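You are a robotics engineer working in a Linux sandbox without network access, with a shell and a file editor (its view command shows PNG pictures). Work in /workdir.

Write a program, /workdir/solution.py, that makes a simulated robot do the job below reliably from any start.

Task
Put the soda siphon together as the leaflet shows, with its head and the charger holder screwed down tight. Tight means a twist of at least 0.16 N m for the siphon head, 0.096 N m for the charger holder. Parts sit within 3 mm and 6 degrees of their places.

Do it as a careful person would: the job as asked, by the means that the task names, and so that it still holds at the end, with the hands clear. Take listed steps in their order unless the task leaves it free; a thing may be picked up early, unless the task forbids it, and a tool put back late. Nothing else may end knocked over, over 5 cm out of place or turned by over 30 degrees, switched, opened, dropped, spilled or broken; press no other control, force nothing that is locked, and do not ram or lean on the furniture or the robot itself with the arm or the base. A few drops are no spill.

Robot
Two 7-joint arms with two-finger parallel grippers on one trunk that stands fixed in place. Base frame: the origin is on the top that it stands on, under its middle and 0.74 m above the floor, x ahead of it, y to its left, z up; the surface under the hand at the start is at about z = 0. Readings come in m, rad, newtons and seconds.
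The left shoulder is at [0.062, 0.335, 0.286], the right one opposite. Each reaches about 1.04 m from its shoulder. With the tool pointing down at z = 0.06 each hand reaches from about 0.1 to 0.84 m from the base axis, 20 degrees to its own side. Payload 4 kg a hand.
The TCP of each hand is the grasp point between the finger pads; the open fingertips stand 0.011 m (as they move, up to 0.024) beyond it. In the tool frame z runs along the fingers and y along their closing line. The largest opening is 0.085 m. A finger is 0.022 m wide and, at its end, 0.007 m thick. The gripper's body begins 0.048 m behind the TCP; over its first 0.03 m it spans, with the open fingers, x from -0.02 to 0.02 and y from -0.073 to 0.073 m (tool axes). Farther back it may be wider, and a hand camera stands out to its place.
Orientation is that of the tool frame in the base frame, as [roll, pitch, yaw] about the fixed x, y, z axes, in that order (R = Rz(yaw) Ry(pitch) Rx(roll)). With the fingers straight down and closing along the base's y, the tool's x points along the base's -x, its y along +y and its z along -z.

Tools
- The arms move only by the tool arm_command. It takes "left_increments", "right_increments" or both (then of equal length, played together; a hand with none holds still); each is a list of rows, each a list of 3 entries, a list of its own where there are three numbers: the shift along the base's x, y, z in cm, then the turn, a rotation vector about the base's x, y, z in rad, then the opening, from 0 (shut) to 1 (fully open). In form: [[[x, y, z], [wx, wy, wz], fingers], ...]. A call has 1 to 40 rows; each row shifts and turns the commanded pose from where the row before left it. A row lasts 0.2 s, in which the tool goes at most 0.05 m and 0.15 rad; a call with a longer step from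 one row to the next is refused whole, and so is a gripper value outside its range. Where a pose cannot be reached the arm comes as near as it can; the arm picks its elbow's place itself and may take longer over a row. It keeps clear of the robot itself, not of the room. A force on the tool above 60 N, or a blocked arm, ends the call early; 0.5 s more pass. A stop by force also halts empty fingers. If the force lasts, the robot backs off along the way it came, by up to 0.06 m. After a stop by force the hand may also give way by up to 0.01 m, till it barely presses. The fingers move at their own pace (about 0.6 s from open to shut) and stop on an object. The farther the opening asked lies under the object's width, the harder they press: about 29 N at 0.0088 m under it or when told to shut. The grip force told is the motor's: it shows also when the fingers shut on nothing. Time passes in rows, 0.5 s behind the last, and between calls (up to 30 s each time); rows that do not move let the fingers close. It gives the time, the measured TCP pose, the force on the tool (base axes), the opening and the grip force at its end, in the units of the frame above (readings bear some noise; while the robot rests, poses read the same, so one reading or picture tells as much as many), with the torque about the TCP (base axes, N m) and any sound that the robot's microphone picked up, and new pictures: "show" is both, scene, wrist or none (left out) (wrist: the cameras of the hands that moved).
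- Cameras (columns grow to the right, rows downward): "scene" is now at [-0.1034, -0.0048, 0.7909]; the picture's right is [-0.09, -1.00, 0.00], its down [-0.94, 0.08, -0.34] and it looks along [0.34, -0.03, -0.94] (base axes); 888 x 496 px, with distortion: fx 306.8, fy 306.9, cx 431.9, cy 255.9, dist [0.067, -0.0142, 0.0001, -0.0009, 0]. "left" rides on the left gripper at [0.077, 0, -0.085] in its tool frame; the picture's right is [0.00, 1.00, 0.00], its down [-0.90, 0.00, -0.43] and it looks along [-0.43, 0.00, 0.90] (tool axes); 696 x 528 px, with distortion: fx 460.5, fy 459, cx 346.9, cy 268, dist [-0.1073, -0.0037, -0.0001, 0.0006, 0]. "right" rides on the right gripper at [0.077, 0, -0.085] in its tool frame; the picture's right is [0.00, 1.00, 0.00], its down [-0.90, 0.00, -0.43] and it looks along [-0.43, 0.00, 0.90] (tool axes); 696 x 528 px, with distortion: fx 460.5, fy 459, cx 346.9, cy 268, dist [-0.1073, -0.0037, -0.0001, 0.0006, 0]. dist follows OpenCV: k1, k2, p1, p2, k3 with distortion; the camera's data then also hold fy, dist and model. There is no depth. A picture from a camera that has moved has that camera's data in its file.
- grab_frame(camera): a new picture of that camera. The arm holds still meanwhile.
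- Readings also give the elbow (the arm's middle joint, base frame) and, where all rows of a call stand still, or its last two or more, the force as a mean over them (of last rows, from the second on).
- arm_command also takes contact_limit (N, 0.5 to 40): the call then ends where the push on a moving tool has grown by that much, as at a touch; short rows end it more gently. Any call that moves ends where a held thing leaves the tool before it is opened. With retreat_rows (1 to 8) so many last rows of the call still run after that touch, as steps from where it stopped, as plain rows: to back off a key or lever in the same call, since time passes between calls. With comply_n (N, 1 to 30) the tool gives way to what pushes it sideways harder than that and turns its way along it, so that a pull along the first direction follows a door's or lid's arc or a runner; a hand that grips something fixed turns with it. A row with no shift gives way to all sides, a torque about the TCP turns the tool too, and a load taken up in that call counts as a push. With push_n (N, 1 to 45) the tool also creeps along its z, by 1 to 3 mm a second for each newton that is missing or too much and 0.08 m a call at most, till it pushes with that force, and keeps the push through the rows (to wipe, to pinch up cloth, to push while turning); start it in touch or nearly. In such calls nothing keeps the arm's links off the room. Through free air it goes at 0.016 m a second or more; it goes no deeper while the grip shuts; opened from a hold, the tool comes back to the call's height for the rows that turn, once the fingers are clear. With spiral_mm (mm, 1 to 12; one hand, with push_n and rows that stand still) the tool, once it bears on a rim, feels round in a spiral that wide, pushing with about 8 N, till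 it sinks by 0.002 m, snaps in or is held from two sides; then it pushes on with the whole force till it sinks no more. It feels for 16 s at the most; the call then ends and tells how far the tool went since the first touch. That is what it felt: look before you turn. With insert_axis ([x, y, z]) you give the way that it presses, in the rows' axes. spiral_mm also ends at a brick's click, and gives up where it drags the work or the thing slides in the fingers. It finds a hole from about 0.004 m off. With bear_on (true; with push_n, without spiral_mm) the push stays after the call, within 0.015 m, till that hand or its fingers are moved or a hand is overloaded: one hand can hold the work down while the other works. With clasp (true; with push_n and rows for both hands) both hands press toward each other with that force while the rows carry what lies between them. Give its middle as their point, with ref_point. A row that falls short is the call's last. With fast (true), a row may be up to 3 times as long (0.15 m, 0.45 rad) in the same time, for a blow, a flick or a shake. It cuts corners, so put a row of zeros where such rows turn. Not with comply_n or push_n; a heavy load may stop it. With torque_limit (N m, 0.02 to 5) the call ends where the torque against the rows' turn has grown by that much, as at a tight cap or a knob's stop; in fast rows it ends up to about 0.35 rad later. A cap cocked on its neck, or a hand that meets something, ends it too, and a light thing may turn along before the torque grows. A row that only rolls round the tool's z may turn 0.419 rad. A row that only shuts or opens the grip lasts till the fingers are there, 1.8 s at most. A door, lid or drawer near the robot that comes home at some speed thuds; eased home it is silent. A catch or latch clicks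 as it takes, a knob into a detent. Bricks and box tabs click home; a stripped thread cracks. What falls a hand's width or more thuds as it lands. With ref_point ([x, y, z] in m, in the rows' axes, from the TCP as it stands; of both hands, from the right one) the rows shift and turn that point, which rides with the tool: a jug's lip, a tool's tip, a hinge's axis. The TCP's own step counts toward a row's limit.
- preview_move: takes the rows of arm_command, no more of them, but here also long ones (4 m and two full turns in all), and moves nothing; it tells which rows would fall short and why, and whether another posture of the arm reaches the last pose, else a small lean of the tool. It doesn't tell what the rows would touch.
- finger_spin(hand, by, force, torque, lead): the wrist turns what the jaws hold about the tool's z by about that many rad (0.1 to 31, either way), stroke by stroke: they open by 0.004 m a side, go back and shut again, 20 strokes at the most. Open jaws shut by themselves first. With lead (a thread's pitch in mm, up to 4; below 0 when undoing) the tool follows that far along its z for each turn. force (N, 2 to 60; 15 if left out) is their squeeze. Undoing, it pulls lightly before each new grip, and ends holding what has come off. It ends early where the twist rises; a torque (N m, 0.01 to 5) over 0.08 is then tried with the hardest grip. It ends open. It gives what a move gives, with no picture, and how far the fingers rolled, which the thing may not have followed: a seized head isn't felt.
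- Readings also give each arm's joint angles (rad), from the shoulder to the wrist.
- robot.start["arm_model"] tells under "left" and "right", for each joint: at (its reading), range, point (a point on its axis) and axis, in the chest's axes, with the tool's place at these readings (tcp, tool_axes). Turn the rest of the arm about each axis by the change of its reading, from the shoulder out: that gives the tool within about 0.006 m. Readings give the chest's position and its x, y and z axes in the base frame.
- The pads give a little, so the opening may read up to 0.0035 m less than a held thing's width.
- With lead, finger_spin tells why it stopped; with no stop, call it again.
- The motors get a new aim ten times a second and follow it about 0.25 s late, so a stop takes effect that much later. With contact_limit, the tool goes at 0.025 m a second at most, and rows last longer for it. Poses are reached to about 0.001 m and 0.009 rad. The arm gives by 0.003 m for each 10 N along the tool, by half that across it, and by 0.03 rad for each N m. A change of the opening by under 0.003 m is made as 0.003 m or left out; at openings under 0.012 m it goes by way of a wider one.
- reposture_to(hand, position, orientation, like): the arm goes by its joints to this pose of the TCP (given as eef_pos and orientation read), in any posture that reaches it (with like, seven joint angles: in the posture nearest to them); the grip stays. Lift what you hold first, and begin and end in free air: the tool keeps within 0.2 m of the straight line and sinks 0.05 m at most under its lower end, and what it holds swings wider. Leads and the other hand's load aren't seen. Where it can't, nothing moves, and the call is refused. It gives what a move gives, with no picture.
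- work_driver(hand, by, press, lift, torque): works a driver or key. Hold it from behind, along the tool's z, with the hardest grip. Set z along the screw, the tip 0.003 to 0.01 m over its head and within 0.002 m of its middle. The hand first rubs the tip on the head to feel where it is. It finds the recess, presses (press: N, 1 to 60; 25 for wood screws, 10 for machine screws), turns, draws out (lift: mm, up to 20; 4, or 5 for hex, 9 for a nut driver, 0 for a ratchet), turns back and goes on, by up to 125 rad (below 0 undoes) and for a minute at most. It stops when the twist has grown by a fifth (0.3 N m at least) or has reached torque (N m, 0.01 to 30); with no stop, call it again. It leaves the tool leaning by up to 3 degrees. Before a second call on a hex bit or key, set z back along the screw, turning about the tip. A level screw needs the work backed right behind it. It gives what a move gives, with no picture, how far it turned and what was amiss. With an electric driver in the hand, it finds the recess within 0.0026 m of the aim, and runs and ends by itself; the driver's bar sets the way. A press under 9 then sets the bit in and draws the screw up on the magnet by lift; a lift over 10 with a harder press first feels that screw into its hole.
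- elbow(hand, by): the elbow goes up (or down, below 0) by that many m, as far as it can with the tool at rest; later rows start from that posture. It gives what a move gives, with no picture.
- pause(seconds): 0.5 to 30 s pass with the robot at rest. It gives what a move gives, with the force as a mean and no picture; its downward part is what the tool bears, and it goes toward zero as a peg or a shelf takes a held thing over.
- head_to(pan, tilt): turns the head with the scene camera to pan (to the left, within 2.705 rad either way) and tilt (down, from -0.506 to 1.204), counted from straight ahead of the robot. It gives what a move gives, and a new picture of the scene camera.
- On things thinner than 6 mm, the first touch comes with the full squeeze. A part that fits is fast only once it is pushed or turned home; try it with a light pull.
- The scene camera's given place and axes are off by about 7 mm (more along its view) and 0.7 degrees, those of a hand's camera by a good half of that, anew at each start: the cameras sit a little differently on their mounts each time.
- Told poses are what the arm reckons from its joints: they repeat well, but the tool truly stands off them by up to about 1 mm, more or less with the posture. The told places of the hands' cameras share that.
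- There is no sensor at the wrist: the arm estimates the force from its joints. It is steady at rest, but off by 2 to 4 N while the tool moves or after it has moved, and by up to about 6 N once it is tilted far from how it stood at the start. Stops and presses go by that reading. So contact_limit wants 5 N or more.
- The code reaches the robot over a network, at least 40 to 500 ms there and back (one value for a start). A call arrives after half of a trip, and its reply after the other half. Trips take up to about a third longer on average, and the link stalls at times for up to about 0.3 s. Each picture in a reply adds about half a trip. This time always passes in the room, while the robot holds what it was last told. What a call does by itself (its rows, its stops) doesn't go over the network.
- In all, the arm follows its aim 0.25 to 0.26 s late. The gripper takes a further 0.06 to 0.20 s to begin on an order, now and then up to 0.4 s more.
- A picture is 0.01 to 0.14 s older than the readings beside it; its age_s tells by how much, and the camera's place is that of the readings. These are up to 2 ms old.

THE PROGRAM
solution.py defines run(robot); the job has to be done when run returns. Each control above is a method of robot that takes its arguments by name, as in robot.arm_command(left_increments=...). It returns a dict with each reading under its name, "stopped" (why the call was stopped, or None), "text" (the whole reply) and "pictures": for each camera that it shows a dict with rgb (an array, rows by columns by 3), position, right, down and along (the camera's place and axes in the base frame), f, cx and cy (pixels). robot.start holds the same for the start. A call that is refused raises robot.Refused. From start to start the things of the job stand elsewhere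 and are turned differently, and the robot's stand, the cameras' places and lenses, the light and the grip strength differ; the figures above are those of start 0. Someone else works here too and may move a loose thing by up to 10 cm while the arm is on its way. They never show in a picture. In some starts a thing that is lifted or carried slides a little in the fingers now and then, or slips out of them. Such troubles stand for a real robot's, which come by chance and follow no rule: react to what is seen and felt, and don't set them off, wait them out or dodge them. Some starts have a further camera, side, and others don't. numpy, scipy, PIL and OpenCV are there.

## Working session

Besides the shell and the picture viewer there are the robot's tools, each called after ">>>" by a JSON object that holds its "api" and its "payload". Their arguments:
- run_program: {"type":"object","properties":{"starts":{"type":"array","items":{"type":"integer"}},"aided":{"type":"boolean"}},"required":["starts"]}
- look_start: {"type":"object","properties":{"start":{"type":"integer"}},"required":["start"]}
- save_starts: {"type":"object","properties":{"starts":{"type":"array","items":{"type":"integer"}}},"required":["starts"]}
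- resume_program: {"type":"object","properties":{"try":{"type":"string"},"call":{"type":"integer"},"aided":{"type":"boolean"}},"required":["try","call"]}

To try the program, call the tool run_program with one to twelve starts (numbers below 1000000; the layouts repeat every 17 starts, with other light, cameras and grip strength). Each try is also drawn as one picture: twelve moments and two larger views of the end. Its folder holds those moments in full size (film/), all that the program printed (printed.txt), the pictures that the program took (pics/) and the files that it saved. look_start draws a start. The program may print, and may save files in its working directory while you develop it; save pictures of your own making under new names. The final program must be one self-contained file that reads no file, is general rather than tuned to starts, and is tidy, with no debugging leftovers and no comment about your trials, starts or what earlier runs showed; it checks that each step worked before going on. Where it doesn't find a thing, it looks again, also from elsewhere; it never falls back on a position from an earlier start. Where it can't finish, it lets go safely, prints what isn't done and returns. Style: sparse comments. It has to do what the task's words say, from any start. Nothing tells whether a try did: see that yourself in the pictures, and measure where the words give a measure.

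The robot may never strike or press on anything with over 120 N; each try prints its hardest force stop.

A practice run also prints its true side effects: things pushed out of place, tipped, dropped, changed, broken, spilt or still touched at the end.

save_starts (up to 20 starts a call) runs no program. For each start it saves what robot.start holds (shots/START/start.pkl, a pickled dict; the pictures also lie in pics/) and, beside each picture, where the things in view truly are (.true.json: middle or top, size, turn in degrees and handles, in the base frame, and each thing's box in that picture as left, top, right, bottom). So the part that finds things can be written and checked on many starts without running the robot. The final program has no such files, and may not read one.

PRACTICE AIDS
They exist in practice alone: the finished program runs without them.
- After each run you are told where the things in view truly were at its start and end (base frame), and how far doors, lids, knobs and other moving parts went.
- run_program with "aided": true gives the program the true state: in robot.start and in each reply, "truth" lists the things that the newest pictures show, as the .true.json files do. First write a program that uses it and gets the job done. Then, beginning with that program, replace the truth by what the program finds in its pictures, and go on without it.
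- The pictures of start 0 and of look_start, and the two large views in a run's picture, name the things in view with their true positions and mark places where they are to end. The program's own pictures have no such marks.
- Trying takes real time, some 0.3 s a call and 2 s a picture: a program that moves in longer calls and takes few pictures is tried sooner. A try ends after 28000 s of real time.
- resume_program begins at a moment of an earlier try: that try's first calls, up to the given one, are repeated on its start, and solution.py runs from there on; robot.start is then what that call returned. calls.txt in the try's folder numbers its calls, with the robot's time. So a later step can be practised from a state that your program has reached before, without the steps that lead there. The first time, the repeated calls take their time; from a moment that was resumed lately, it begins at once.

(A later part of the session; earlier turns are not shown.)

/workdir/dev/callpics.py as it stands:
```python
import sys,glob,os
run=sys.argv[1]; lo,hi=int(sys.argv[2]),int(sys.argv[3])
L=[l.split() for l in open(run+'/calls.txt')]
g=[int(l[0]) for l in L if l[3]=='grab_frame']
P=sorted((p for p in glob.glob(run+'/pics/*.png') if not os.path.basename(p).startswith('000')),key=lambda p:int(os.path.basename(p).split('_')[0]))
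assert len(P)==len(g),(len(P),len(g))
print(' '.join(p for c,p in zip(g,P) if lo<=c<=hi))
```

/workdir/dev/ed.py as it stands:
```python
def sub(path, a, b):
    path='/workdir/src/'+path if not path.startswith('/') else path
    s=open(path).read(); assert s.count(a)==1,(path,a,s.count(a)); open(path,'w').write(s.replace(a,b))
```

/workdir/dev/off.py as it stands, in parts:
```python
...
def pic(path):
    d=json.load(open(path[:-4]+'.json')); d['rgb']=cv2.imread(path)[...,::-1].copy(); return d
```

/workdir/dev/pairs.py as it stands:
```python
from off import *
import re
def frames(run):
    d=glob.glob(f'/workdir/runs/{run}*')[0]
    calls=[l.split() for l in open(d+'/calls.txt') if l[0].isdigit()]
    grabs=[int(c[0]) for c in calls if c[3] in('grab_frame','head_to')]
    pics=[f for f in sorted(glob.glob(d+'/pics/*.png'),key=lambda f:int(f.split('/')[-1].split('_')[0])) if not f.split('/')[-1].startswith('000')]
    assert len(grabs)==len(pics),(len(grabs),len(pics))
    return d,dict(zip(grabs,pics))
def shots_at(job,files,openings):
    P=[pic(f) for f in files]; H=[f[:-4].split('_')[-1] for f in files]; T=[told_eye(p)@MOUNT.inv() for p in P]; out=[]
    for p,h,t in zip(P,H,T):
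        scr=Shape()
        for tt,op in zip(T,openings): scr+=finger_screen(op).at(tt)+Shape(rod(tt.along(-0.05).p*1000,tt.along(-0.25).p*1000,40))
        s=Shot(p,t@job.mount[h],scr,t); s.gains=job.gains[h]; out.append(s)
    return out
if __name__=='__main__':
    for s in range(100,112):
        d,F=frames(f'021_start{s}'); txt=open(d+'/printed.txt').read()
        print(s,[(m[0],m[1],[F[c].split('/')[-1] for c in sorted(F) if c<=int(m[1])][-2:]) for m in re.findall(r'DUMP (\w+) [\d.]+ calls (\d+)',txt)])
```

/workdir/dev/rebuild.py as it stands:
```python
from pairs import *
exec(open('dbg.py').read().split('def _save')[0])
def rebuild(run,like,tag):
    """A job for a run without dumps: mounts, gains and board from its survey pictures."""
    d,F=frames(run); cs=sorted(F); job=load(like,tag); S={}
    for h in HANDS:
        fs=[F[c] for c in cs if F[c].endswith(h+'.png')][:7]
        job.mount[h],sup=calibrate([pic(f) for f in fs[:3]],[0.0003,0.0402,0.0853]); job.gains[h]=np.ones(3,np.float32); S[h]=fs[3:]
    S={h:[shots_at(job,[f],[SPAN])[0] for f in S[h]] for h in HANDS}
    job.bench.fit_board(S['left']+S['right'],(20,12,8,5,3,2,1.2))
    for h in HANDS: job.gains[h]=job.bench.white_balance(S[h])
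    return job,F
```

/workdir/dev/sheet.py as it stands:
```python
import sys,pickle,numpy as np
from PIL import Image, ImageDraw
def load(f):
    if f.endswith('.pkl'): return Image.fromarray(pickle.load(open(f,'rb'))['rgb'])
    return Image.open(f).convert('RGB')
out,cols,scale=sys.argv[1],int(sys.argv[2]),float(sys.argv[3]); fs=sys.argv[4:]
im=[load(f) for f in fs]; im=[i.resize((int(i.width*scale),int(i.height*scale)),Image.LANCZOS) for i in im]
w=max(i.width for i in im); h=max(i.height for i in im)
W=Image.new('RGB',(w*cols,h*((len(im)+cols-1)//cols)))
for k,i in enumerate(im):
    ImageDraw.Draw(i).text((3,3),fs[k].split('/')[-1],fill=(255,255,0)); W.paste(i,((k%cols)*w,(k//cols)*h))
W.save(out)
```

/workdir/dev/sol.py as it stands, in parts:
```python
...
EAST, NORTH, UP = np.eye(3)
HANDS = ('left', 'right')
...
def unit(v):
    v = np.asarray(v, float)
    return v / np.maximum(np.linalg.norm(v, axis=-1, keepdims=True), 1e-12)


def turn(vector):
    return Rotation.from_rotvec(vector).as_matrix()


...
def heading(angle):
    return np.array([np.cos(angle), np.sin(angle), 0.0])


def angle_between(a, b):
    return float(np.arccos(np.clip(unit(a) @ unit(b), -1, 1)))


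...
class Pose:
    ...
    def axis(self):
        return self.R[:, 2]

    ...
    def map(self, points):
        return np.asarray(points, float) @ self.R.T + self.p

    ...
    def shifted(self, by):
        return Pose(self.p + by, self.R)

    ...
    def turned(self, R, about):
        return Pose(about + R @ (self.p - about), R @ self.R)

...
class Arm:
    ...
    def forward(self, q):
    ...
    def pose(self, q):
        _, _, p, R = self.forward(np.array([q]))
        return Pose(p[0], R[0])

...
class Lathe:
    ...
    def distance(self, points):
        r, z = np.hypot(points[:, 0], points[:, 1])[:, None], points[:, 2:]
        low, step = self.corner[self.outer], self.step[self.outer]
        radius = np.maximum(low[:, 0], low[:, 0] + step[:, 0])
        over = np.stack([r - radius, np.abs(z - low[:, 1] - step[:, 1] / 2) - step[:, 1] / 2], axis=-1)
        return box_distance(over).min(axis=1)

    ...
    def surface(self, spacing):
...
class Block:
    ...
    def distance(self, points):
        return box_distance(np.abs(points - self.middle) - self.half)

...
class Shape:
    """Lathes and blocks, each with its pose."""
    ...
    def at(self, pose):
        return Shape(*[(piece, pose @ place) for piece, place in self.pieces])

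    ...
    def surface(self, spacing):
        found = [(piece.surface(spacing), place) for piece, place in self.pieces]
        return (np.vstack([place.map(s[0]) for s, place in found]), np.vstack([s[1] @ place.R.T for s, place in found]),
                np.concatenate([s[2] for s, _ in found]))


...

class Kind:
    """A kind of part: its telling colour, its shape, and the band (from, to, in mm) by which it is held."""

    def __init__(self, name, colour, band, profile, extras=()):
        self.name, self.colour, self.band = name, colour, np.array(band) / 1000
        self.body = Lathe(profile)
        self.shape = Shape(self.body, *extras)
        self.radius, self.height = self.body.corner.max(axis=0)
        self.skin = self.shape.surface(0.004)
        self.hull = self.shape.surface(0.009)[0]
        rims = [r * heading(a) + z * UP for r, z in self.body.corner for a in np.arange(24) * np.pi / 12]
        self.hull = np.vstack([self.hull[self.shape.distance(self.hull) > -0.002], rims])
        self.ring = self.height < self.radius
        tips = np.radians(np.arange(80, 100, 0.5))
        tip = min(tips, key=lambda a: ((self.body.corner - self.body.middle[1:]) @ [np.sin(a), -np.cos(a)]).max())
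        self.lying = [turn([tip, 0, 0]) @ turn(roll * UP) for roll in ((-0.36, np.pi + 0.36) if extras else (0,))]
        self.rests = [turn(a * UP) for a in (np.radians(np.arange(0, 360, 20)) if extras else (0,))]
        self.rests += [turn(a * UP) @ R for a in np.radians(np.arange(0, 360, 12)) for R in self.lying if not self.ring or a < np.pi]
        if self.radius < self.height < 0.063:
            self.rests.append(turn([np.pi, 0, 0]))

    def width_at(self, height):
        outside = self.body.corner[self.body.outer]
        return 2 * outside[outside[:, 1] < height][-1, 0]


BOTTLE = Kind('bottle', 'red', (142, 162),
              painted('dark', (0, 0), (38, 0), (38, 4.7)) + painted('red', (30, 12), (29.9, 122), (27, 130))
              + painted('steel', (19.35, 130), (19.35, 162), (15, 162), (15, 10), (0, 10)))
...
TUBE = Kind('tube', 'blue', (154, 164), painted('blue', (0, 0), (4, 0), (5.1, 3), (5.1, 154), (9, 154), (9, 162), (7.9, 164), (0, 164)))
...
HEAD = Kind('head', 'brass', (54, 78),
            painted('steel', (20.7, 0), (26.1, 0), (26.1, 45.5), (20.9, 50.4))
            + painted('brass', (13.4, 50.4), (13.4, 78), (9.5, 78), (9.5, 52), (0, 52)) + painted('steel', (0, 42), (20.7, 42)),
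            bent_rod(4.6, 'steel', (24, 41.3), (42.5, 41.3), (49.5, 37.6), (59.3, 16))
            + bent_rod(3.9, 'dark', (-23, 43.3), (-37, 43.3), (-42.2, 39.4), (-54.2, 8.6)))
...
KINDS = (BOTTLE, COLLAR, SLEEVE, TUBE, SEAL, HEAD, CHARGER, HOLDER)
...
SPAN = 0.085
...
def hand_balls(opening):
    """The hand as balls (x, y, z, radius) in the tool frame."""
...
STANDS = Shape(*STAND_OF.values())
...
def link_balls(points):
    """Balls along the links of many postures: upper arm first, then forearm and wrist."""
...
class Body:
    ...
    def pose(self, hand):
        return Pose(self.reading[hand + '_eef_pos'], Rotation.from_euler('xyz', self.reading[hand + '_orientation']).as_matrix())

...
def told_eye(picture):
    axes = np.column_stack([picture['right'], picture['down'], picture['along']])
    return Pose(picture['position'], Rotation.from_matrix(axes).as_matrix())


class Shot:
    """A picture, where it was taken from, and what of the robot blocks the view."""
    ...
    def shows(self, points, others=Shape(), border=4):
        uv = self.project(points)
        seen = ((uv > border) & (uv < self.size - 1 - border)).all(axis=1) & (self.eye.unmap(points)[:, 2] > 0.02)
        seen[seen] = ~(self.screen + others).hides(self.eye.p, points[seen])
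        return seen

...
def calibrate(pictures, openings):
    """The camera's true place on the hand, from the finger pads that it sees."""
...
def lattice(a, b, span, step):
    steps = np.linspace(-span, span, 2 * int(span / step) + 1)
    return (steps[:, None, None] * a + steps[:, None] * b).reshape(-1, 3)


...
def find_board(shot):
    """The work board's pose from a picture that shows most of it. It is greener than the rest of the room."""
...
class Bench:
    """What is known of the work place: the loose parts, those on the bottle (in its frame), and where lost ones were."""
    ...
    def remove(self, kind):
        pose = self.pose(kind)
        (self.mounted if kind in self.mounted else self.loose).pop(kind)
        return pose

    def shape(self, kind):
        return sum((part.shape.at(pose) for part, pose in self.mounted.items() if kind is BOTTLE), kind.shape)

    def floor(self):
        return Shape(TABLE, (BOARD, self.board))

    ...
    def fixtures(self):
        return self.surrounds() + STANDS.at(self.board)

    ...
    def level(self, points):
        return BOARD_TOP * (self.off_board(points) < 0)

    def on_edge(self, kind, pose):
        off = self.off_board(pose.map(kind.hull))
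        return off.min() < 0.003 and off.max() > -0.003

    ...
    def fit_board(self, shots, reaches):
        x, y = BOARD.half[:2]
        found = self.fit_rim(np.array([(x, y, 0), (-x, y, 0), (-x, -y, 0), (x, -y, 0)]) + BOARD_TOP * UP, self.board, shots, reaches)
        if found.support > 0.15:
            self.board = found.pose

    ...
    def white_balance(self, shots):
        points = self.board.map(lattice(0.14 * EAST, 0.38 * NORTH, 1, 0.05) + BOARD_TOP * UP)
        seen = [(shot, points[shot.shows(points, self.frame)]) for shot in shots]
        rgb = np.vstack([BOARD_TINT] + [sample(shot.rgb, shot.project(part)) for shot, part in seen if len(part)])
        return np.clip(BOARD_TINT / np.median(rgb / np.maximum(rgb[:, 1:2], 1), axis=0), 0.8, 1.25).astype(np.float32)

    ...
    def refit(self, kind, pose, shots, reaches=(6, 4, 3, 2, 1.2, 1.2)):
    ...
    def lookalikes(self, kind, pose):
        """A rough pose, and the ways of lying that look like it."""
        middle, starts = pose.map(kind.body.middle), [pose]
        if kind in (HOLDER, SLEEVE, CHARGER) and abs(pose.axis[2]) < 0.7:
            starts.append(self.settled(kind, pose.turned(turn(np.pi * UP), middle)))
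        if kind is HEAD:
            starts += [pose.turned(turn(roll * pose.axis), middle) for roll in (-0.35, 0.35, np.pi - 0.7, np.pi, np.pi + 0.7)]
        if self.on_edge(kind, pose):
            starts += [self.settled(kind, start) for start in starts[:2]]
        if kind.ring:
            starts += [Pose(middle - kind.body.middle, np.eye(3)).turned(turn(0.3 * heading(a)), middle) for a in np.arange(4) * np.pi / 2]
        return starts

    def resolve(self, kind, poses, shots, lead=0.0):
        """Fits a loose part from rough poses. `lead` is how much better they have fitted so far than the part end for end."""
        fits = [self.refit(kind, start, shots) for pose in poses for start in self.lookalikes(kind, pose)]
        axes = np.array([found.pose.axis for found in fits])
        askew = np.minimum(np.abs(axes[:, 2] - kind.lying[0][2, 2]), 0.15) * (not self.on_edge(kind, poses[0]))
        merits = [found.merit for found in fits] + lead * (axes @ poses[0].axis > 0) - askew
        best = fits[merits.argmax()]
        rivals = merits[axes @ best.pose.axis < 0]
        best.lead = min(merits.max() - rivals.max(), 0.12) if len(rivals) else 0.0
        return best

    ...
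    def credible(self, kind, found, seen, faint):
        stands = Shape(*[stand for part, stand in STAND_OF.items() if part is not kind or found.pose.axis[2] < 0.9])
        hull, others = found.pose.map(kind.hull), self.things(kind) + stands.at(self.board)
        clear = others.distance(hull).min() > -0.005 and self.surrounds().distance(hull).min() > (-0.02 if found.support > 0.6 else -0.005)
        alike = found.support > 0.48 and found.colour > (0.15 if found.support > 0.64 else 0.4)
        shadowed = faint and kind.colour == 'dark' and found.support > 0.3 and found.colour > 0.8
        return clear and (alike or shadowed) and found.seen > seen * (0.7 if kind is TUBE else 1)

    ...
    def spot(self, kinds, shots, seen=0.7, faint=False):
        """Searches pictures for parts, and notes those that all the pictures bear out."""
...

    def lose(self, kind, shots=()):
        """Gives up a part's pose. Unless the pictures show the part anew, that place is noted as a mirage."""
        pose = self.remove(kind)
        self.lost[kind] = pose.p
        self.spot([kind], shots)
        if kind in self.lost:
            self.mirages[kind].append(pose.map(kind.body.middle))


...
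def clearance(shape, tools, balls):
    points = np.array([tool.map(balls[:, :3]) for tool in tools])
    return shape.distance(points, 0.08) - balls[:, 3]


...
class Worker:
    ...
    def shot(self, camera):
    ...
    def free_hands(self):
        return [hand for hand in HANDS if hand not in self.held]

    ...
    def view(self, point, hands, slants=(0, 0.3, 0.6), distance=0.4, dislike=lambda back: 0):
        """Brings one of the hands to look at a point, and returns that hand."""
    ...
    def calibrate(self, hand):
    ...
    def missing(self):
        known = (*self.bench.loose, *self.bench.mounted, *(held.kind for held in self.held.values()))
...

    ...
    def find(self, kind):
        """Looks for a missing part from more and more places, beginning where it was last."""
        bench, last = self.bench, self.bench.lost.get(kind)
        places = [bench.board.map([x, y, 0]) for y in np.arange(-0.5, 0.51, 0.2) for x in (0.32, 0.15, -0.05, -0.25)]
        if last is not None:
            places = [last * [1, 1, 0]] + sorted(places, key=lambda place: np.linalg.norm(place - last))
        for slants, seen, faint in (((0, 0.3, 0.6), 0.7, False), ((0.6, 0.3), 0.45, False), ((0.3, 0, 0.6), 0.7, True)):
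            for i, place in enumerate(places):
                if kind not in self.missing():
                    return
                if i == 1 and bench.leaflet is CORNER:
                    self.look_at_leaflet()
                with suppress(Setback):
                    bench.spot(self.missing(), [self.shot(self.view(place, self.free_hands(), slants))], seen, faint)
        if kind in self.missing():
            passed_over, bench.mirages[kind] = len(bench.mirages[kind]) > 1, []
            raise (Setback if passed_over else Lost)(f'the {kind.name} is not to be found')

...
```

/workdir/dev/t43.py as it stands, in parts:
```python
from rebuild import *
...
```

View /tmp/a.png

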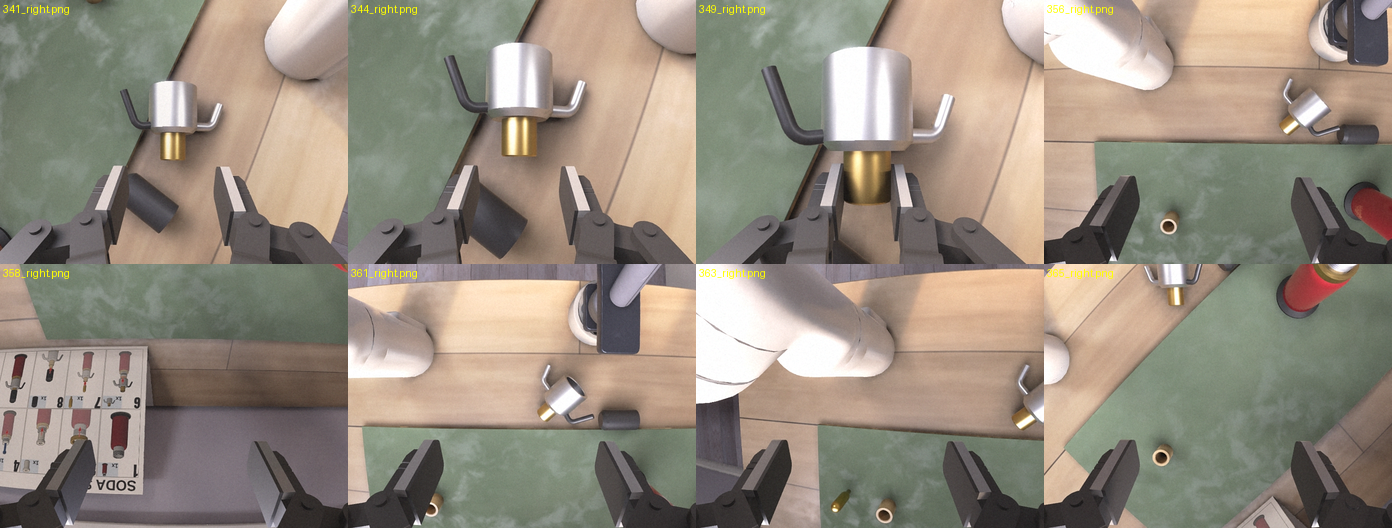

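```bash
cd /workdir/dev; cat > t45.py <<'E'
from off import *
from scipy.optimize import minimize
def stable(kind,com,n=400):
    P=np.vstack([kind.shape.surface(0.0012)[0],[r*heading(a)+z*UP for r,z in kind.body.corner for a in np.arange(180)*np.pi/90]])
    from scipy.spatial import ConvexHull
    P=P[ConvexHull(P).vertices]
    h=lambda u:((com-P)@unit(u)).max()
    rng=np.random.default_rng(0); out=[]
    for u in unit(rng.normal(size=(n,3))):
        step=0.1
        while step>0.002:
            c=unit(u+step*rng.normal(size=(40,3))); v=((com-P)@c.T).max(axis=0)
            if v.min()<h(u): u=c[v.argmin()]
            else: step*=0.7
        for o in out:
            if angle_between(o[0],u)<0.15: o[2]+=1; break
        else: out.append([u,h(u),1])
    for o in sorted(out,key=lambda o:-o[2]): print('   up',o[0].round(2),'h',round(o[1]*1000,1),'n',o[2])
for z in (0.030,0.036,0.041,0.045):
    print('head com',z); stable(HEAD,np.array([0,0,z]),200)
E
python3 t45.py; grep -h "spot.*('head'" ../runs/0[23]*/printed.txt | grep -o "('head', [^)]*)" | awk '{print $NF}' | sort | uniq -c
```

```text
head com 0.03
   up [0. 0. 1.] h 30.0 n 32
   up [ 0.09 -1.    0.  ] h 26.1 n 30
   up [-0.26 -0.97  0.  ] h 26.1 n 28
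   up [-0.33  0.94  0.  ] h 26.1 n 28
   up [ 0.19  0.98 -0.  ] h 26.1 n 26
   up [ 0.3  -0.95 -0.  ] h 26.1 n 19
   up [-0.02  1.   -0.  ] h 26.1 n 17
   up [0.37 0.93 0.  ] h 26.1 n 12
   up [ 0.  0. -1.] h 48.0 n 4
   up [-0.06 -1.    0.  ] h 26.1 n 2
   up [-0.18  0.98 -0.  ] h 26.1 n 2
head com 0.036
   up [-0.26  0.97 -0.  ] h 26.1 n 36
   up [0. 0. 1.] h 36.0 n 30
   up [ 0.15 -0.99 -0.  ] h 26.1 n 28
   up [ 0.23  0.97 -0.  ] h 26.1 n 27
   up [-0.15 -0.99 -0.  ] h 26.1 n 26
   up [ 0.01  1.   -0.  ] h 26.1 n 18
   up [ 0.33 -0.94 -0.  ] h 26.1 n 16
   up [-0.32 -0.95 -0.  ] h 26.1 n 7
   up [ 0.41  0.91 -0.  ] h 26.1 n 6
   up [ 0.  0. -1.] h 42.0 n 6
head com 0.041
   up [-0.44  0.82 -0.36] h 25.9 n 21
   up [0. 0. 1.] h 41.0 n 19
   up [ 0.54  0.76 -0.36] h 25.9 n 19
   up [-0.22  0.98 -0.  ] h 26.1 n 16
   up [-0.39 -0.84 -0.36] h 25.9 n 15
   up [-0.26 -0.97 -0.  ] h 26.1 n 15
   up [ 0.22 -0.98 -0.  ] h 26.1 n 14
   up [ 0.36 -0.86 -0.36] h 25.9 n 13
   up [ 0.16  0.99 -0.  ] h 26.1 n 9
   up [-0.18 -0.91 -0.36] h 25.9 n 8
   up [ 0. -0. -1.] h 37.0 n 8
   up [ 0.02 -0.93 -0.36] h 25.9 n 8
   up [-0.18  0.91 -0.36] h 25.9 n 7
   up [ 0.21  0.91 -0.36] h 25.9 n 5
   up [ 0.53 -0.76 -0.36] h 25.9 n 5
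   up [-0.02 -1.   -0.  ] h 26.1 n 5
   up [ 0.31  0.95 -0.  ] h 26.1 n 5
   up [ 0.39  0.84 -0.36] h 25.9 n 4
   up [ 0.02  0.93 -0.36] h 25.9 n 2
   up [ 0.39 -0.92 -0.  ] h 26.1 n 1
   up [-0.02  1.   -0.  ] h 26.1 n 1
head com 0.045
   up [-0.34  0.87 -0.36] h 24.5 n 37
   up [-0.36 -0.86 -0.36] h 24.5 n 31
   up [ 0.51  0.78 -0.36] h 24.5 n 25
   up [ 0.46 -0.81 -0.36] h 24.5 n 24
   up [0. 0. 1.] h 45.0 n 15
   up [-0.09 -0.93 -0.36] h 24.5 n 14
   up [ 0.11 -0.92 -0.36] h 24.5 n 12
   up [ 0.15  0.92 -0.36] h 24.5 n 11
   up [ 0.  0. -1.] h 33.0 n 11
   up [-0.18  0.91 -0.36] h 24.5 n 10
   up [ 0.36  0.86 -0.36] h 24.5 n 5
   up [ 0.27 -0.89 -0.36] h 24.5 n 4
   up [-0.02  0.93 -0.36] h 24.5 n 1
     23 -0.0)
      8 -0.01)
      2 -0.03)
      1 -0.04)
      1 -0.05)
      1 -0.06)
      2 -0.07)
      4 -0.11)
      1 -0.23)
      2 -0.24)
      1 -0.35)
      1 -0.36)
      1 -0.37)
     10 0.0)
      5 0.01)
      3 0.03)
      1 1.0)
```

```bash
cd /workdir; cat dev/ed.py; ls src; cat > /tmp/e.py <<'E'
from ed import sub
sub('''        self.rests = [turn(a * UP) for a in (np.radians(np.arange(0, 360, 20)) if extras else (0,))]
        self.rests += [turn(a * UP) @ R for a in np.radians(np.arange(0, 360, 12)) for R in self.lying if not self.ring or a < np.pi]
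''','''        self.reclining = self.lying + [turn(NOD * EAST) @ R for R in self.lying if extras]
        self.rests = [turn(a * UP) for a in (np.radians(np.arange(0, 360, 20)) if extras else (0,))]
        self.rests += [turn(a * UP) @ R for a in np.radians(np.arange(0, 360, 12)) for R in self.reclining if not self.ring or a < np.pi]
''')
sub('''class Kind:
''','''# A head that lies on its side can also rest tipped onto its stub by this angle.
NOD = 0.37


class Kind:
''')
sub('''            starts += [pose.turned(turn(roll * pose.axis), middle) for roll in (-0.35, 0.35, np.pi - 0.7, np.pi, np.pi + 0.7)]
''','''            starts += [pose.turned(turn(roll * pose.axis), middle) for roll in (-0.35, 0.35, np.pi - 0.7, np.pi, np.pi + 0.7)]
            nod = np.sign(pose.axis[2] + NOD / 2) * NOD * np.cross(UP, pose.axis)
            starts += [start.turned(turn(nod), middle) for start in starts[:3]]
''')
sub('''        askew = np.minimum(np.abs(axes[:, 2] - kind.lying[0][2, 2]), 0.15) * (not self.on_edge(kind, poses[0]))
''','''        askew = np.abs(axes[:, 2:] - [R[2, 2] for R in kind.reclining]).min(axis=1).clip(0, 0.15) * (not self.on_edge(kind, poses[0]))
''')
sub('''    def lose(self, kind, shots=()):
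''','''    def review(self, shot):
        """Gives up the loose parts that are not where a picture should show them, so that they hide nothing."""
        for kind in [kind for kind in self.loose if kind is not BOTTLE]:
            found = self.refit(kind, self.loose[kind], [shot])
            if found.seen > 0.7 and not self.credible(kind, found, 0.7, faint=True):
                self.lost[kind] = self.remove(kind).p

    def lose(self, kind, shots=()):
''')
sub('''                    bench.spot(self.missing(), [self.shot(self.view(place, self.free_hands(), slants))], seen, faint)
''','''                    shot = self.shot(self.view(place, self.free_hands(), slants))
                    bench.review(shot)
                    bench.spot(self.missing(), [shot], seen, faint)
''')
E
PYTHONPATH=dev python3 /tmp/e.py; cat src/*.py > dev/sol.py; cd dev; python3 t43.py
```

```text
def sub(path, a, b):
    path='/workdir/src/'+path if not path.startswith('/') else path
    s=open(path).read(); assert s.count(a)==1,(path,a,s.count(a)); open(path,'w').write(s.replace(a,b))
10_base.py
20_arm.py
30_shapes.py
40_motion.py
50_fit.py
60_find.py
70_grasp.py
80_work.py
90_job.py
317 356_right.png true 0.69 0.89 1.0 True seeds [4.0, 65.0] cand [(1, 14)] found 0
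321 361_right.png true 0.58 0.88 1.0 True seeds [5.0, 67.0] cand [(2, 18)] found None
325 365_right.png true 0.7 0.88 0.77 True seeds [6.0, 69.0] cand [(22, 94)] found None
329 369_right.png true 0.58 0.78 1.0 True seeds [6.0, 301.0, 398.0] cand [] found None
383 427_right.png true 0.67 0.89 0.98 True seeds [2.0] cand [(3, 20)] found None
385 429_right.png true 0.64 0.95 1.0 True seeds [4.0] cand [(4, 18)] found None
387 431_right.png true 0.62 0.9 0.73 True seeds [5.0, 77.0, 517.0] cand [(54, 89), (39, 93)] found None
389 433_right.png true 0.65 0.92 0.99 True seeds [3.0] cand [(11, 19)] found None
391 435_right.png true 0.73 0.86 0.71 True seeds [4.0] cand [(7, 17)] found 3
394 439_left.png true 0.55 0.79 1.0 True seeds [13.0] cand [(2, 29)] found None
400 445_left.png true 0.67 0.69 0.89 True seeds [24.0] cand [(72, 158)] found None
448 496_right.png true 0.71 0.9 1.0 True seeds [5.0, 69.0] cand [(1, 4), (16, 88)] found 1
451 499_right.png true 0.59 0.85 1.0 True seeds [5.0, 70.0] cand [(1, 14)] found None
463 511_right.png true 0.63 0.83 1.0 True seeds [15.0, 552.0] cand [(5, 25)] found None
519 570_right.png true 0.67 0.9 1.0 True seeds [4.0, 65.0] cand [(1, 5)] found 0
522 573_right.png true 0.58 0.85 1.0 True seeds [7.0, 429.0, 249.0, 69.0, 282.0] cand [(1, 4)] found 0
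528 579_right.png true 0.71 0.89 0.76 True seeds [5.0, 67.0] cand [(22, 94)] found NoneTraceback (most recent call last):
  File "/tmp/e.py", line 2, in <module>
    sub('''        self.rests = [turn(a * UP) for a in (np.radians(np.arange(0, 360, 20)) if extras else (0,))]
    ~~~^^^^^^^^^^^^^^^^^^^^^^^^^^^^^^^^^^^^^^^^^^^^^^^^^^^^^^^^^^^^^^^^^^^^^^^^^^^^^^^^^^^^^^^^^^^^^^^^^^^^^^^^
            self.rests += [turn(a * UP) @ R for a in np.radians(np.arange(0, 360, 12)) for R in self.lying if not self.ring or a < np.pi]
            ^^^^^^^^^^^^^^^^^^^^^^^^^^^^^^^^^^^^^^^^^^^^^^^^^^^^^^^^^^^^^^^^^^^^^^^^^^^^^^^^^^^^^^^^^^^^^^^^^^^^^^^^^^^^^^^^^^^^^^^^^^^^^
    ...<2 lines>...
            self.rests += [turn(a * UP) @ R for a in np.radians(np.arange(0, 360, 12)) for R in self.reclining if not self.ring or a < np.pi]
            ^^^^^^^^^^^^^^^^^^^^^^^^^^^^^^^^^^^^^^^^^^^^^^^^^^^^^^^^^^^^^^^^^^^^^^^^^^^^^^^^^^^^^^^^^^^^^^^^^^^^^^^^^^^^^^^^^^^^^^^^^^^^^^^^^
    ''')
    ^^^^
TypeError: sub() missing 1 required positional argument: 'b'
```

```bash
cd /workdir; cat >> dev/ed.py <<'E'
def rep(a, b):
    import glob
    hits=[f for f in glob.glob('/workdir/src/*.py') if a in open(f).read()]
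    assert len(hits)==1,(hits,a); sub(hits[0],a,b)
E
sed -i 's/^from ed import sub/from ed import rep as sub/' /tmp/e.py; PYTHONPATH=dev python3 /tmp/e.py; cat src/*.py > dev/sol.py; diff dev/final_v9.py dev/sol.py | grep -c '^[<>]'; cd dev; time python3 t43.py
```

```text
22
317 356_right.png true 0.67 0.88 1.0 True seeds [3.0, 65.0] cand [(0, 0), (0, 0)] found 0
321 361_right.png true 0.56 0.84 1.0 True seeds [5.0, 67.0] cand [(0, 0), (1, 2)] found 0
325 365_right.png true 0.59 0.8 0.77 True seeds [6.0, 68.0] cand [(1, 2), (23, 91)] found 1
329 369_right.png true 0.59 0.79 1.0 True seeds [6.0, 301.0, 398.0] cand [(2, 2)] found 1
383 427_right.png true 0.67 0.89 0.98 True seeds [2.0] cand [(0, 0)] found 0
385 429_right.png true 0.65 0.95 1.0 True seeds [4.0] cand [(1, 1)] found 1
387 431_right.png true 0.63 0.91 0.73 True seeds [5.0, 77.0, 517.0] cand [(0, 0), (39, 93)] found 1
389 433_right.png true 0.65 0.91 0.99 True seeds [3.0] cand [(1, 0)] found 1
391 435_right.png true 0.73 0.86 0.72 True seeds [4.0] cand [(1, 0)] found 1
394 439_left.png true 0.51 0.81 1.0 True seeds [13.0] cand [(1, 3)] found 1
400 445_left.png true 0.62 0.8 0.9 True seeds [23.0] cand [(0, 2)] found 0
448 496_right.png true 0.59 0.78 1.0 True seeds [4.0, 69.0] cand [(1, 1), (16, 88)] found 1
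451 499_right.png true 0.57 0.88 1.0 True seeds [4.0, 70.0] cand [(0, 1), (1, 2)] found 0
463 511_right.png true 0.57 0.79 1.0 True seeds [14.0, 552.0] cand [(2, 2)] found 2
519 570_right.png true 0.67 0.88 1.0 True seeds [4.0, 65.0] cand [(0, 1), (0, 1)] found 0
522 573_right.png true 0.56 0.81 1.0 True seeds [6.0, 429.0, 248.0, 68.0, 282.0] cand [(0, 0), (0, 1)] found 0
528 579_right.png true 0.59 0.82 0.77 True seeds [5.0, 67.0] cand [(1, 1), (23, 94)] found 2
real	0m39.727s
user	1m0.924s
sys	0m0.614s
```

```bash
cd /workdir/dev; cat > t46.py <<'E'
from pairs import *
from multiprocessing import Pool
def survey(run):
    d,F=frames(run); cs=sorted(F); job=load('032_start146','seal'); S={}
    sc=pic(F[cs[0]]); shot=Shot(sc,told_eye(sc)); job.bench=B=Bench(find_board(shot),job.body.frame); B.fit_board([shot],(8,5,3,2))
    for h in HANDS:
        fs=[F[c] for c in cs if F[c].endswith(h+'.png')][:7]
        job.mount[h],sup=calibrate([pic(f) for f in fs[:3]],[0.0003,0.0402,0.0853]); job.gains[h]=np.ones(3,np.float32); S[h]=fs[3:]
    T={h:[shots_at(job,[f],[SPAN])[0] for f in S[h]] for h in HANDS}
    B.fit_board(T['left']+T['right'],(20,12,8,5,3,2,1.2))
    for h in HANDS: job.gains[h]=B.white_balance(T[h])
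    shots=[shots_at(job,[f],[SPAN])[0] for h in HANDS for f in S[h]]
    B.spot(KINDS,shots)
    return job,shots
def one(run):
    job,shots=survey(run); B=job.bench; known=dict(B.loose); H=known.get(HEAD)
    txt=f"{run} missing {[k.name for k in job.missing()]} head {H and H.map(HEAD.body.middle).round(3)} rise {H and round(H.axis[2],2)} edge {H and B.on_edge(HEAD,H)}"
    false=[]
    for s in shots:
        B.loose=dict(known); B.review(s); gone=[k for k in known if k not in B.loose]
        if gone: B.spot(gone,[s]); false+=[k.name+('' if k in B.loose else '!') for k in gone]
    rng=np.random.default_rng(0); n=hit=0; bad=[]
    small=[k for k in known if k not in (BOTTLE,)]
    for _ in range(4):
        a,b=[small[i] for i in rng.choice(len(small),2,replace=False)]
        if a is TUBE: continue
        B.loose=dict(known); B.loose.pop(a); M=known[a].map(a.body.middle); m=known[b].map(b.body.middle)
        B.loose[b]=known[b].shifted((M-m)*[1,1,0]+(B.level(M)-B.level(m))*UP+rng.normal(size=3)*[.008,.008,0]); st=dict(B.loose)
        for s in shots:
            B.loose=dict(st)
            if s.shows(M+lattice(EAST,NORTH,0.05,0.05),B.fixtures()).all():
                B.review(s); n+=1; hit+=b not in B.loose
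                if b in B.loose: bad.append(b.name+'@'+a.name)
    return txt+f' false {false} stale dropped {hit}/{n} {bad}'
if __name__=='__main__':
    with Pool(2) as P:
        for r in P.imap(one,[f'038_start{s}' for s in range(216,228)]+[f'043_start{s}' for s in range(228,240)]): print(r,flush=True)
E
time timeout 570 python3 t46.py
```

```text
038_start216 missing [] head [0.167 0.049 0.035] rise -0.0 edge True false [] stale dropped 5/5 []
038_start217 missing [] head [ 0.117 -0.003  0.027] rise -0.11 edge True false [] stale dropped 5/5 []
038_start218 missing [] head [ 0.169 -0.273  0.028] rise -0.23 edge True false ['collar!'] stale dropped 7/7 []
038_start219 missing [] head [ 0.103 -0.102  0.026] rise -0.06 edge True false [] stale dropped 7/7 []
038_start220 missing [] head [ 0.18  -0.176  0.035] rise 0.0 edge True false [] stale dropped 4/4 []
038_start221 missing [] head [ 0.19  -0.167  0.035] rise 0.0 edge True false [] stale dropped 3/3 []
038_start222 missing [] head [ 0.182 -0.203  0.036] rise -0.0 edge True false [] stale dropped 3/3 []
038_start223 missing [] head [ 0.289 -0.297  0.035] rise -0.01 edge False false [] stale dropped 5/5 []
038_start224 missing [] head [ 0.121 -0.013  0.026] rise -0.01 edge True false [] stale dropped 6/6 []
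038_start225 missing [] head [ 0.154 -0.081  0.027] rise -0.0 edge True false [] stale dropped 3/3 []
038_start226 missing [] head [ 0.306 -0.267  0.035] rise 0.0 edge False false [] stale dropped 5/5 []
038_start227 missing [] head [ 0.226 -0.225  0.035] rise 0.01 edge False false [] stale dropped 4/4 []
043_start228 missing [] head [ 0.22  -0.103  0.035] rise -0.0 edge True false [] stale dropped 5/5 []
043_start229 missing [] head [ 0.101 -0.215  0.027] rise -0.36 edge True false [] stale dropped 5/5 []
043_start230 missing [] head [ 0.133 -0.043  0.026] rise 0.0 edge True false [] stale dropped 5/5 []
043_start231 missing [] head [ 0.167 -0.165  0.027] rise -0.07 edge True false [] stale dropped 5/5 []
043_start232 missing [] head [ 0.248 -0.327  0.036] rise -0.01 edge True false [] stale dropped 5/5 []
043_start233 missing [] head [0.168 0.049 0.036] rise -0.0 edge True false [] stale dropped 4/4 []
043_start234 missing [] head [ 0.118 -0.002  0.027] rise -0.11 edge True false [] stale dropped 6/6 []
043_start235 missing [] head [ 0.168 -0.272  0.028] rise -0.23 edge True false [] stale dropped 5/5 []
043_start236 missing [] head [ 0.103 -0.101  0.026] rise -0.06 edge True false [] stale dropped 7/7 []
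043_start237 missing [] head [ 0.178 -0.175  0.035] rise -0.01 edge True false [] stale dropped 5/5 []
043_start238 missing [] head [ 0.188 -0.167  0.036] rise -0.01 edge True false [] stale dropped 5/5 []
043_start239 missing [] head [ 0.182 -0.204  0.036] rise 0.01 edge True false [] stale dropped 3/3 []
real	6m13.075s
user	12m3.714s
sys	0m4.125s
```

```bash
cd /workdir; python3 dev/sheet.py /tmp/a.png 5 0.45 $(python3 dev/callpics.py runs/043_start234 208 300); python3 dev/sheet.py /tmp/b.png 8 0.28 $(python3 dev/callpics.py runs/043_start232 39 99) $(python3 dev/callpics.py runs/043_start232 134 242)
```

```text
(no output)
```

View /tmp/a.png

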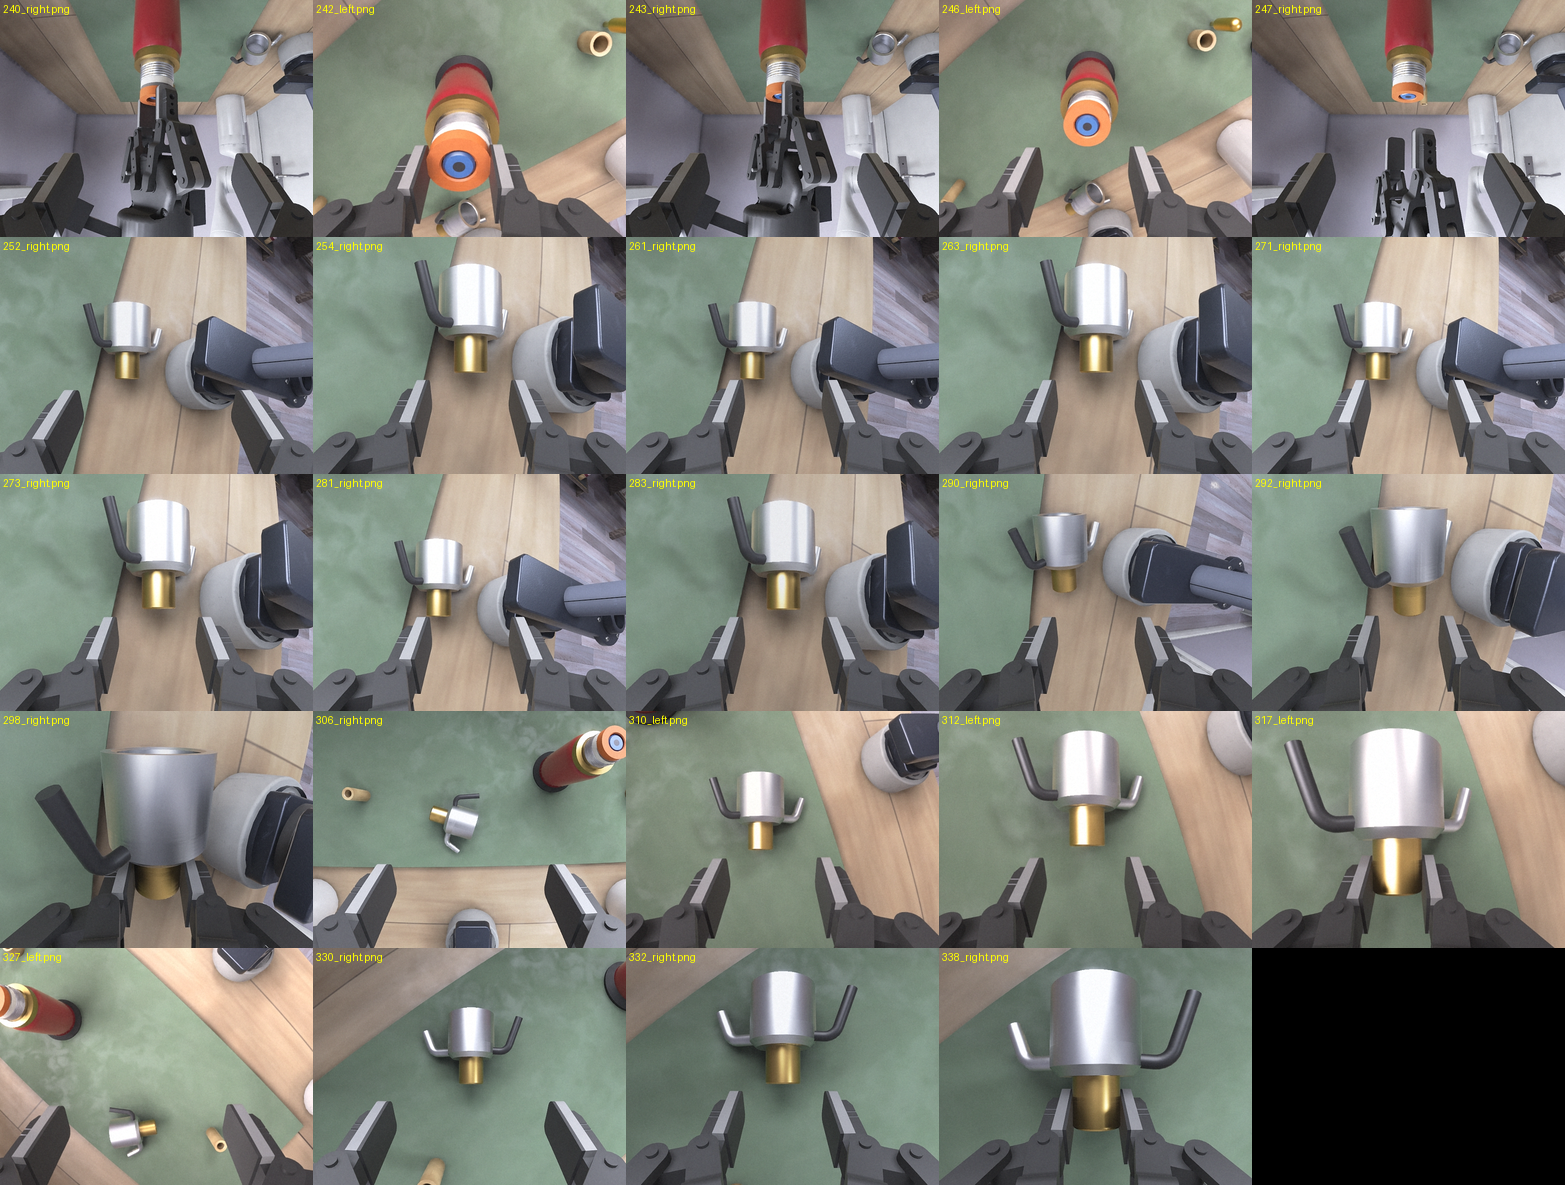

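View /tmp/b.png

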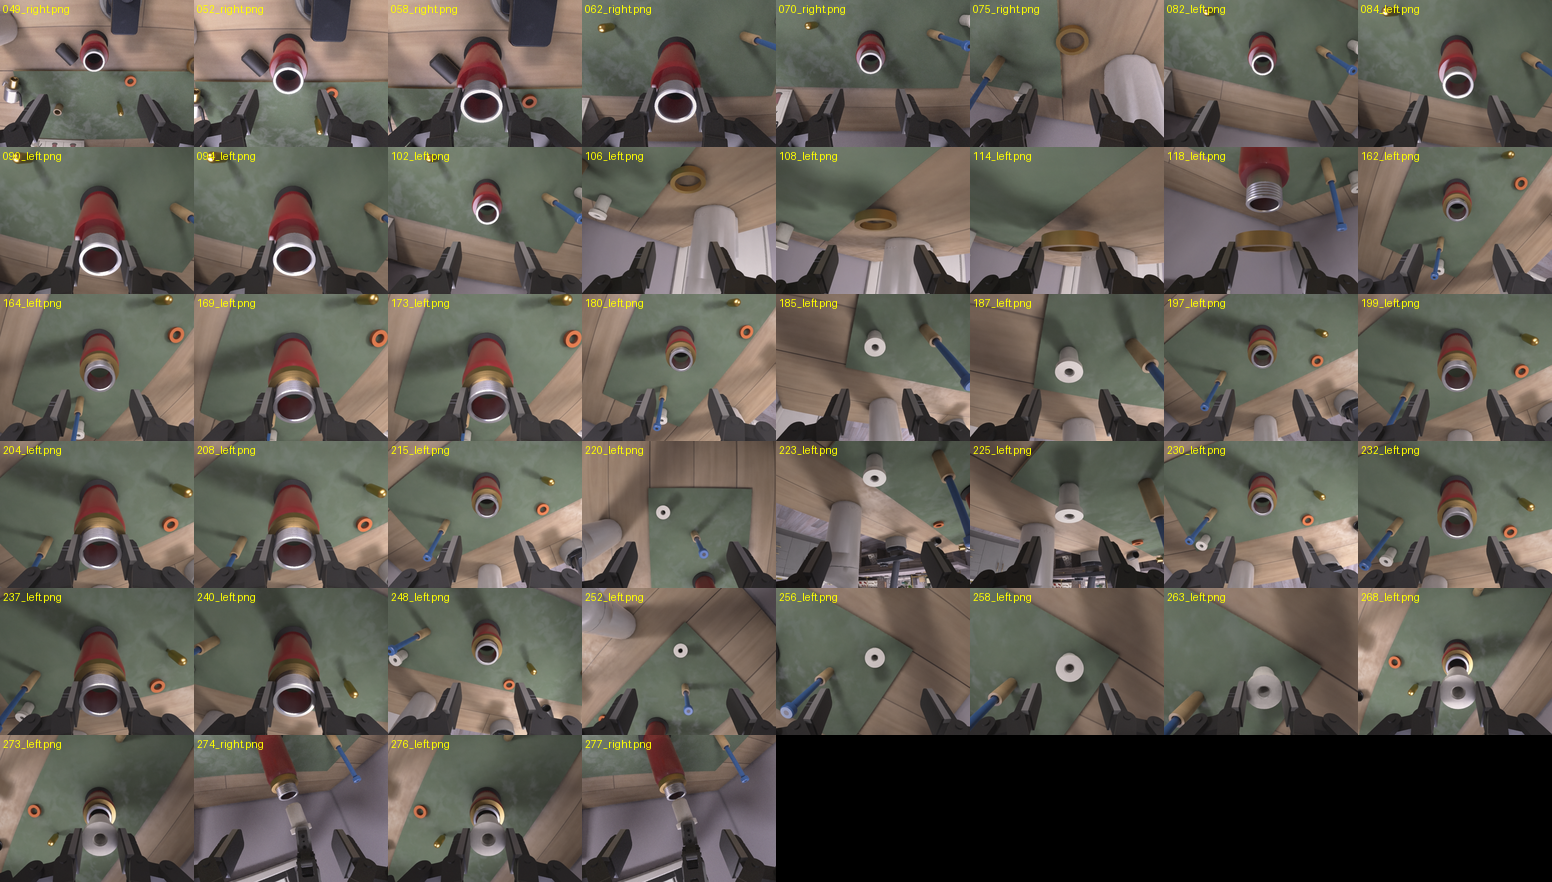

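```bash
cd /workdir; sed -n 216,226p runs/043_start234/calls.txt | tr '\n' ';'; cat > solution.py <<'E'
def run(robot):
    print(robot.start.get('text'))
    raise SystemExit
E
```

```text
216 311.4 s reposture_to;217 315.1 s reposture_to;218 318.4 s reposture_to;219 318.5 s grab_frame;220 320.6 s arm_command;221 320.7 s grab_frame;222 322.5 s arm_command;223 324.7 s arm_command;224 325.9 s arm_command;225 327.3 s reposture_to;226 329.0 s reposture_to;
```

>>> {"api": "resume_program", "payload": {"try": "043_start234", "call": 223}}

```text
start 234: the program ran to its end; ended at 325 s after 0 calls; force stops 0; side effects: none; picture: runs/044_start234/film.png
truly, at the start (base frame, m): siphon bottle middle [0.101, -0.23, 0.085], turned -87.0 degrees; neck collar middle [0.199, 0.228, 0.015], turned -56.0 degrees; level sleeve middle [0.189, 0.306, 0.034], turned 110.0 degrees; riser tube middle [0.277, 0.203, 0.091], turned -89.0 degrees; rubber seal middle [0.252, -0.003, 0.014], turned -11.0 degrees; soda charger middle [0.293, -0.348, 0.042], turned 29.0 degrees; siphon head middle [0.114, -0.003, 0.025], turned -162.0 degrees; charger holder middle [0.222, -0.426, 0.027], turned -9.0 degrees; siphon leaflet middle [0.577, -0.441, 0.133], turned -90.0 degrees; green work board middle [0.301, -0.057, 0.035], turned -89.0 degrees
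truly, at the end (base frame, m): siphon bottle middle [0.32, -0.15, 0.09], turned -64.0 degrees; siphon head middle [0.114, -0.003, 0.025], turned -162.0 degrees; green work board middle [0.301, -0.057, 0.035], turned -89.0 degrees
clock: 325.1
left_eef_pos: [0.4083, 0.3285, 0.5092]
left_orientation: [3.119, -0.033, 0.529]
left_contact_force: [-1.2, 0.2, -0.2]
left_moment: [-0.21, -0.34, -0.05]
left_opening: 0.0504
left_finger_force: 0.0
left_joint angles: [0.044, 0.101, 0.056, 1.1, -0.01, 1.902, -0.52]
left_elbow: [0.1029, 0.3331, 0.704]
right_eef_pos: [0.1163, 0.0417, 0.0404]
right_orientation: [2.532, -0.543, -1.019]
right_contact_force: [1.6, 0.0, 0.7]
right_moment: [0.08, 0.41, -0.12]
right_opening: 0.0472
right_finger_force: 0.1
right_joint angles: [1.347, 1.084, 0.03, 1.281, -0.122, 1.564, -2.466]
right_elbow: [0.1481, 0.0321, 0.4821]
right joints allow a turn about the tool's z of: [1.047, -6.283]
chest position: [-0.0, -0.0, 0.2856]
chest axes: [[1.0, 0.0, 0.0], [0.0, 1.0, 0.0], [0.0, 0.0, 1.0]]
head pan, tilt: [-0.098, 1.133]
stopped in row 7 (right hand): the force on the tool changed by as much as was asked; the commanded pose now lies on the row's line, as far along as the tool got
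```

```bash
cd /workdir; cp dev/final_v9.py solution.py
```

```text
(no output)
```

```bash
cd /workdir/dev; cat > t47.py <<'E'
from t46 import *
job,shots=survey('043_start234'); B=job.bench; b=job.body
q=np.array([1.347, 1.084, 0.03, 1.281, -0.122, 1.564, -2.466]); T=Pose([0.1163, 0.0417, 0.0404],Rotation.from_euler('xyz',[2.532, -0.543, -1.019]).as_matrix())
print('axis',T.axis,'y',T.R[:,1], 'x',T.R[:,0])
balls=hand_balls(0.0472)
for name,sh in [('post%d'%i,Shape(p)) for i,p in enumerate(b.frame.pieces)]+[('floor',B.floor()),('head',HEAD.shape.at(B.loose[HEAD])),('stands',STANDS.at(B.board))]:
    c=clearance(sh,[T],balls)[0]; i=c.argmin(); 
    cen,rad=link_balls(b.arm['right'].forward(q[None])[0]); l=sh.distance(cen[0])-rad
    print(name,round(c[i]*1000,1),balls[i],T.map(balls[i,:3]),'link',round(l[3:].min()*1000),l[3:].argmin()+3)
print(b.arm['right'].forward(q[None])[0][0])
E
python3 t47.py
```

```text
axis [-0.265 -0.661 -0.702] y [-0.853 -0.178  0.49 ] x [ 0.449 -0.729  0.517]
post0 35.1 [-0.011  0.031  0.021  0.   ] [0.08  0.03  0.035] link 82 8
post1 37.0 [ 0.     0.    -0.18   0.043] [0.164 0.161 0.167] link 82 8
post2 14.1 [ 0.     0.036 -0.023  0.012] [0.092 0.05  0.074] link 82 8
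post3 37.0 [ 0.     0.    -0.18   0.043] [0.164 0.161 0.167] link 82 8
post4 37.0 [ 0.     0.    -0.18   0.043] [0.164 0.161 0.167] link 82 8
post5 37.0 [ 0.     0.    -0.18   0.043] [0.164 0.161 0.167] link 57 14
post6 37.0 [ 0.     0.    -0.18   0.043] [0.164 0.161 0.167] link 82 8
floor 4.3 [ 0.    -0.031  0.021  0.   ] [0.137 0.033 0.01 ] link 82 8
head 8.8 [0.011 0.024 0.021 0.   ] [0.095 0.015 0.043] link 82 8
stands 37.0 [ 0.     0.    -0.18   0.043] [0.164 0.161 0.167] link 82 8
[[ 0.06  -0.33   0.158]
 [ 0.065 -0.331  0.286]
 [ 0.113 -0.151  0.385]
 [ 0.148  0.032  0.483]
 [ 0.18   0.174  0.334]
 [ 0.199  0.246  0.259]
 [ 0.155  0.136  0.141]]
```

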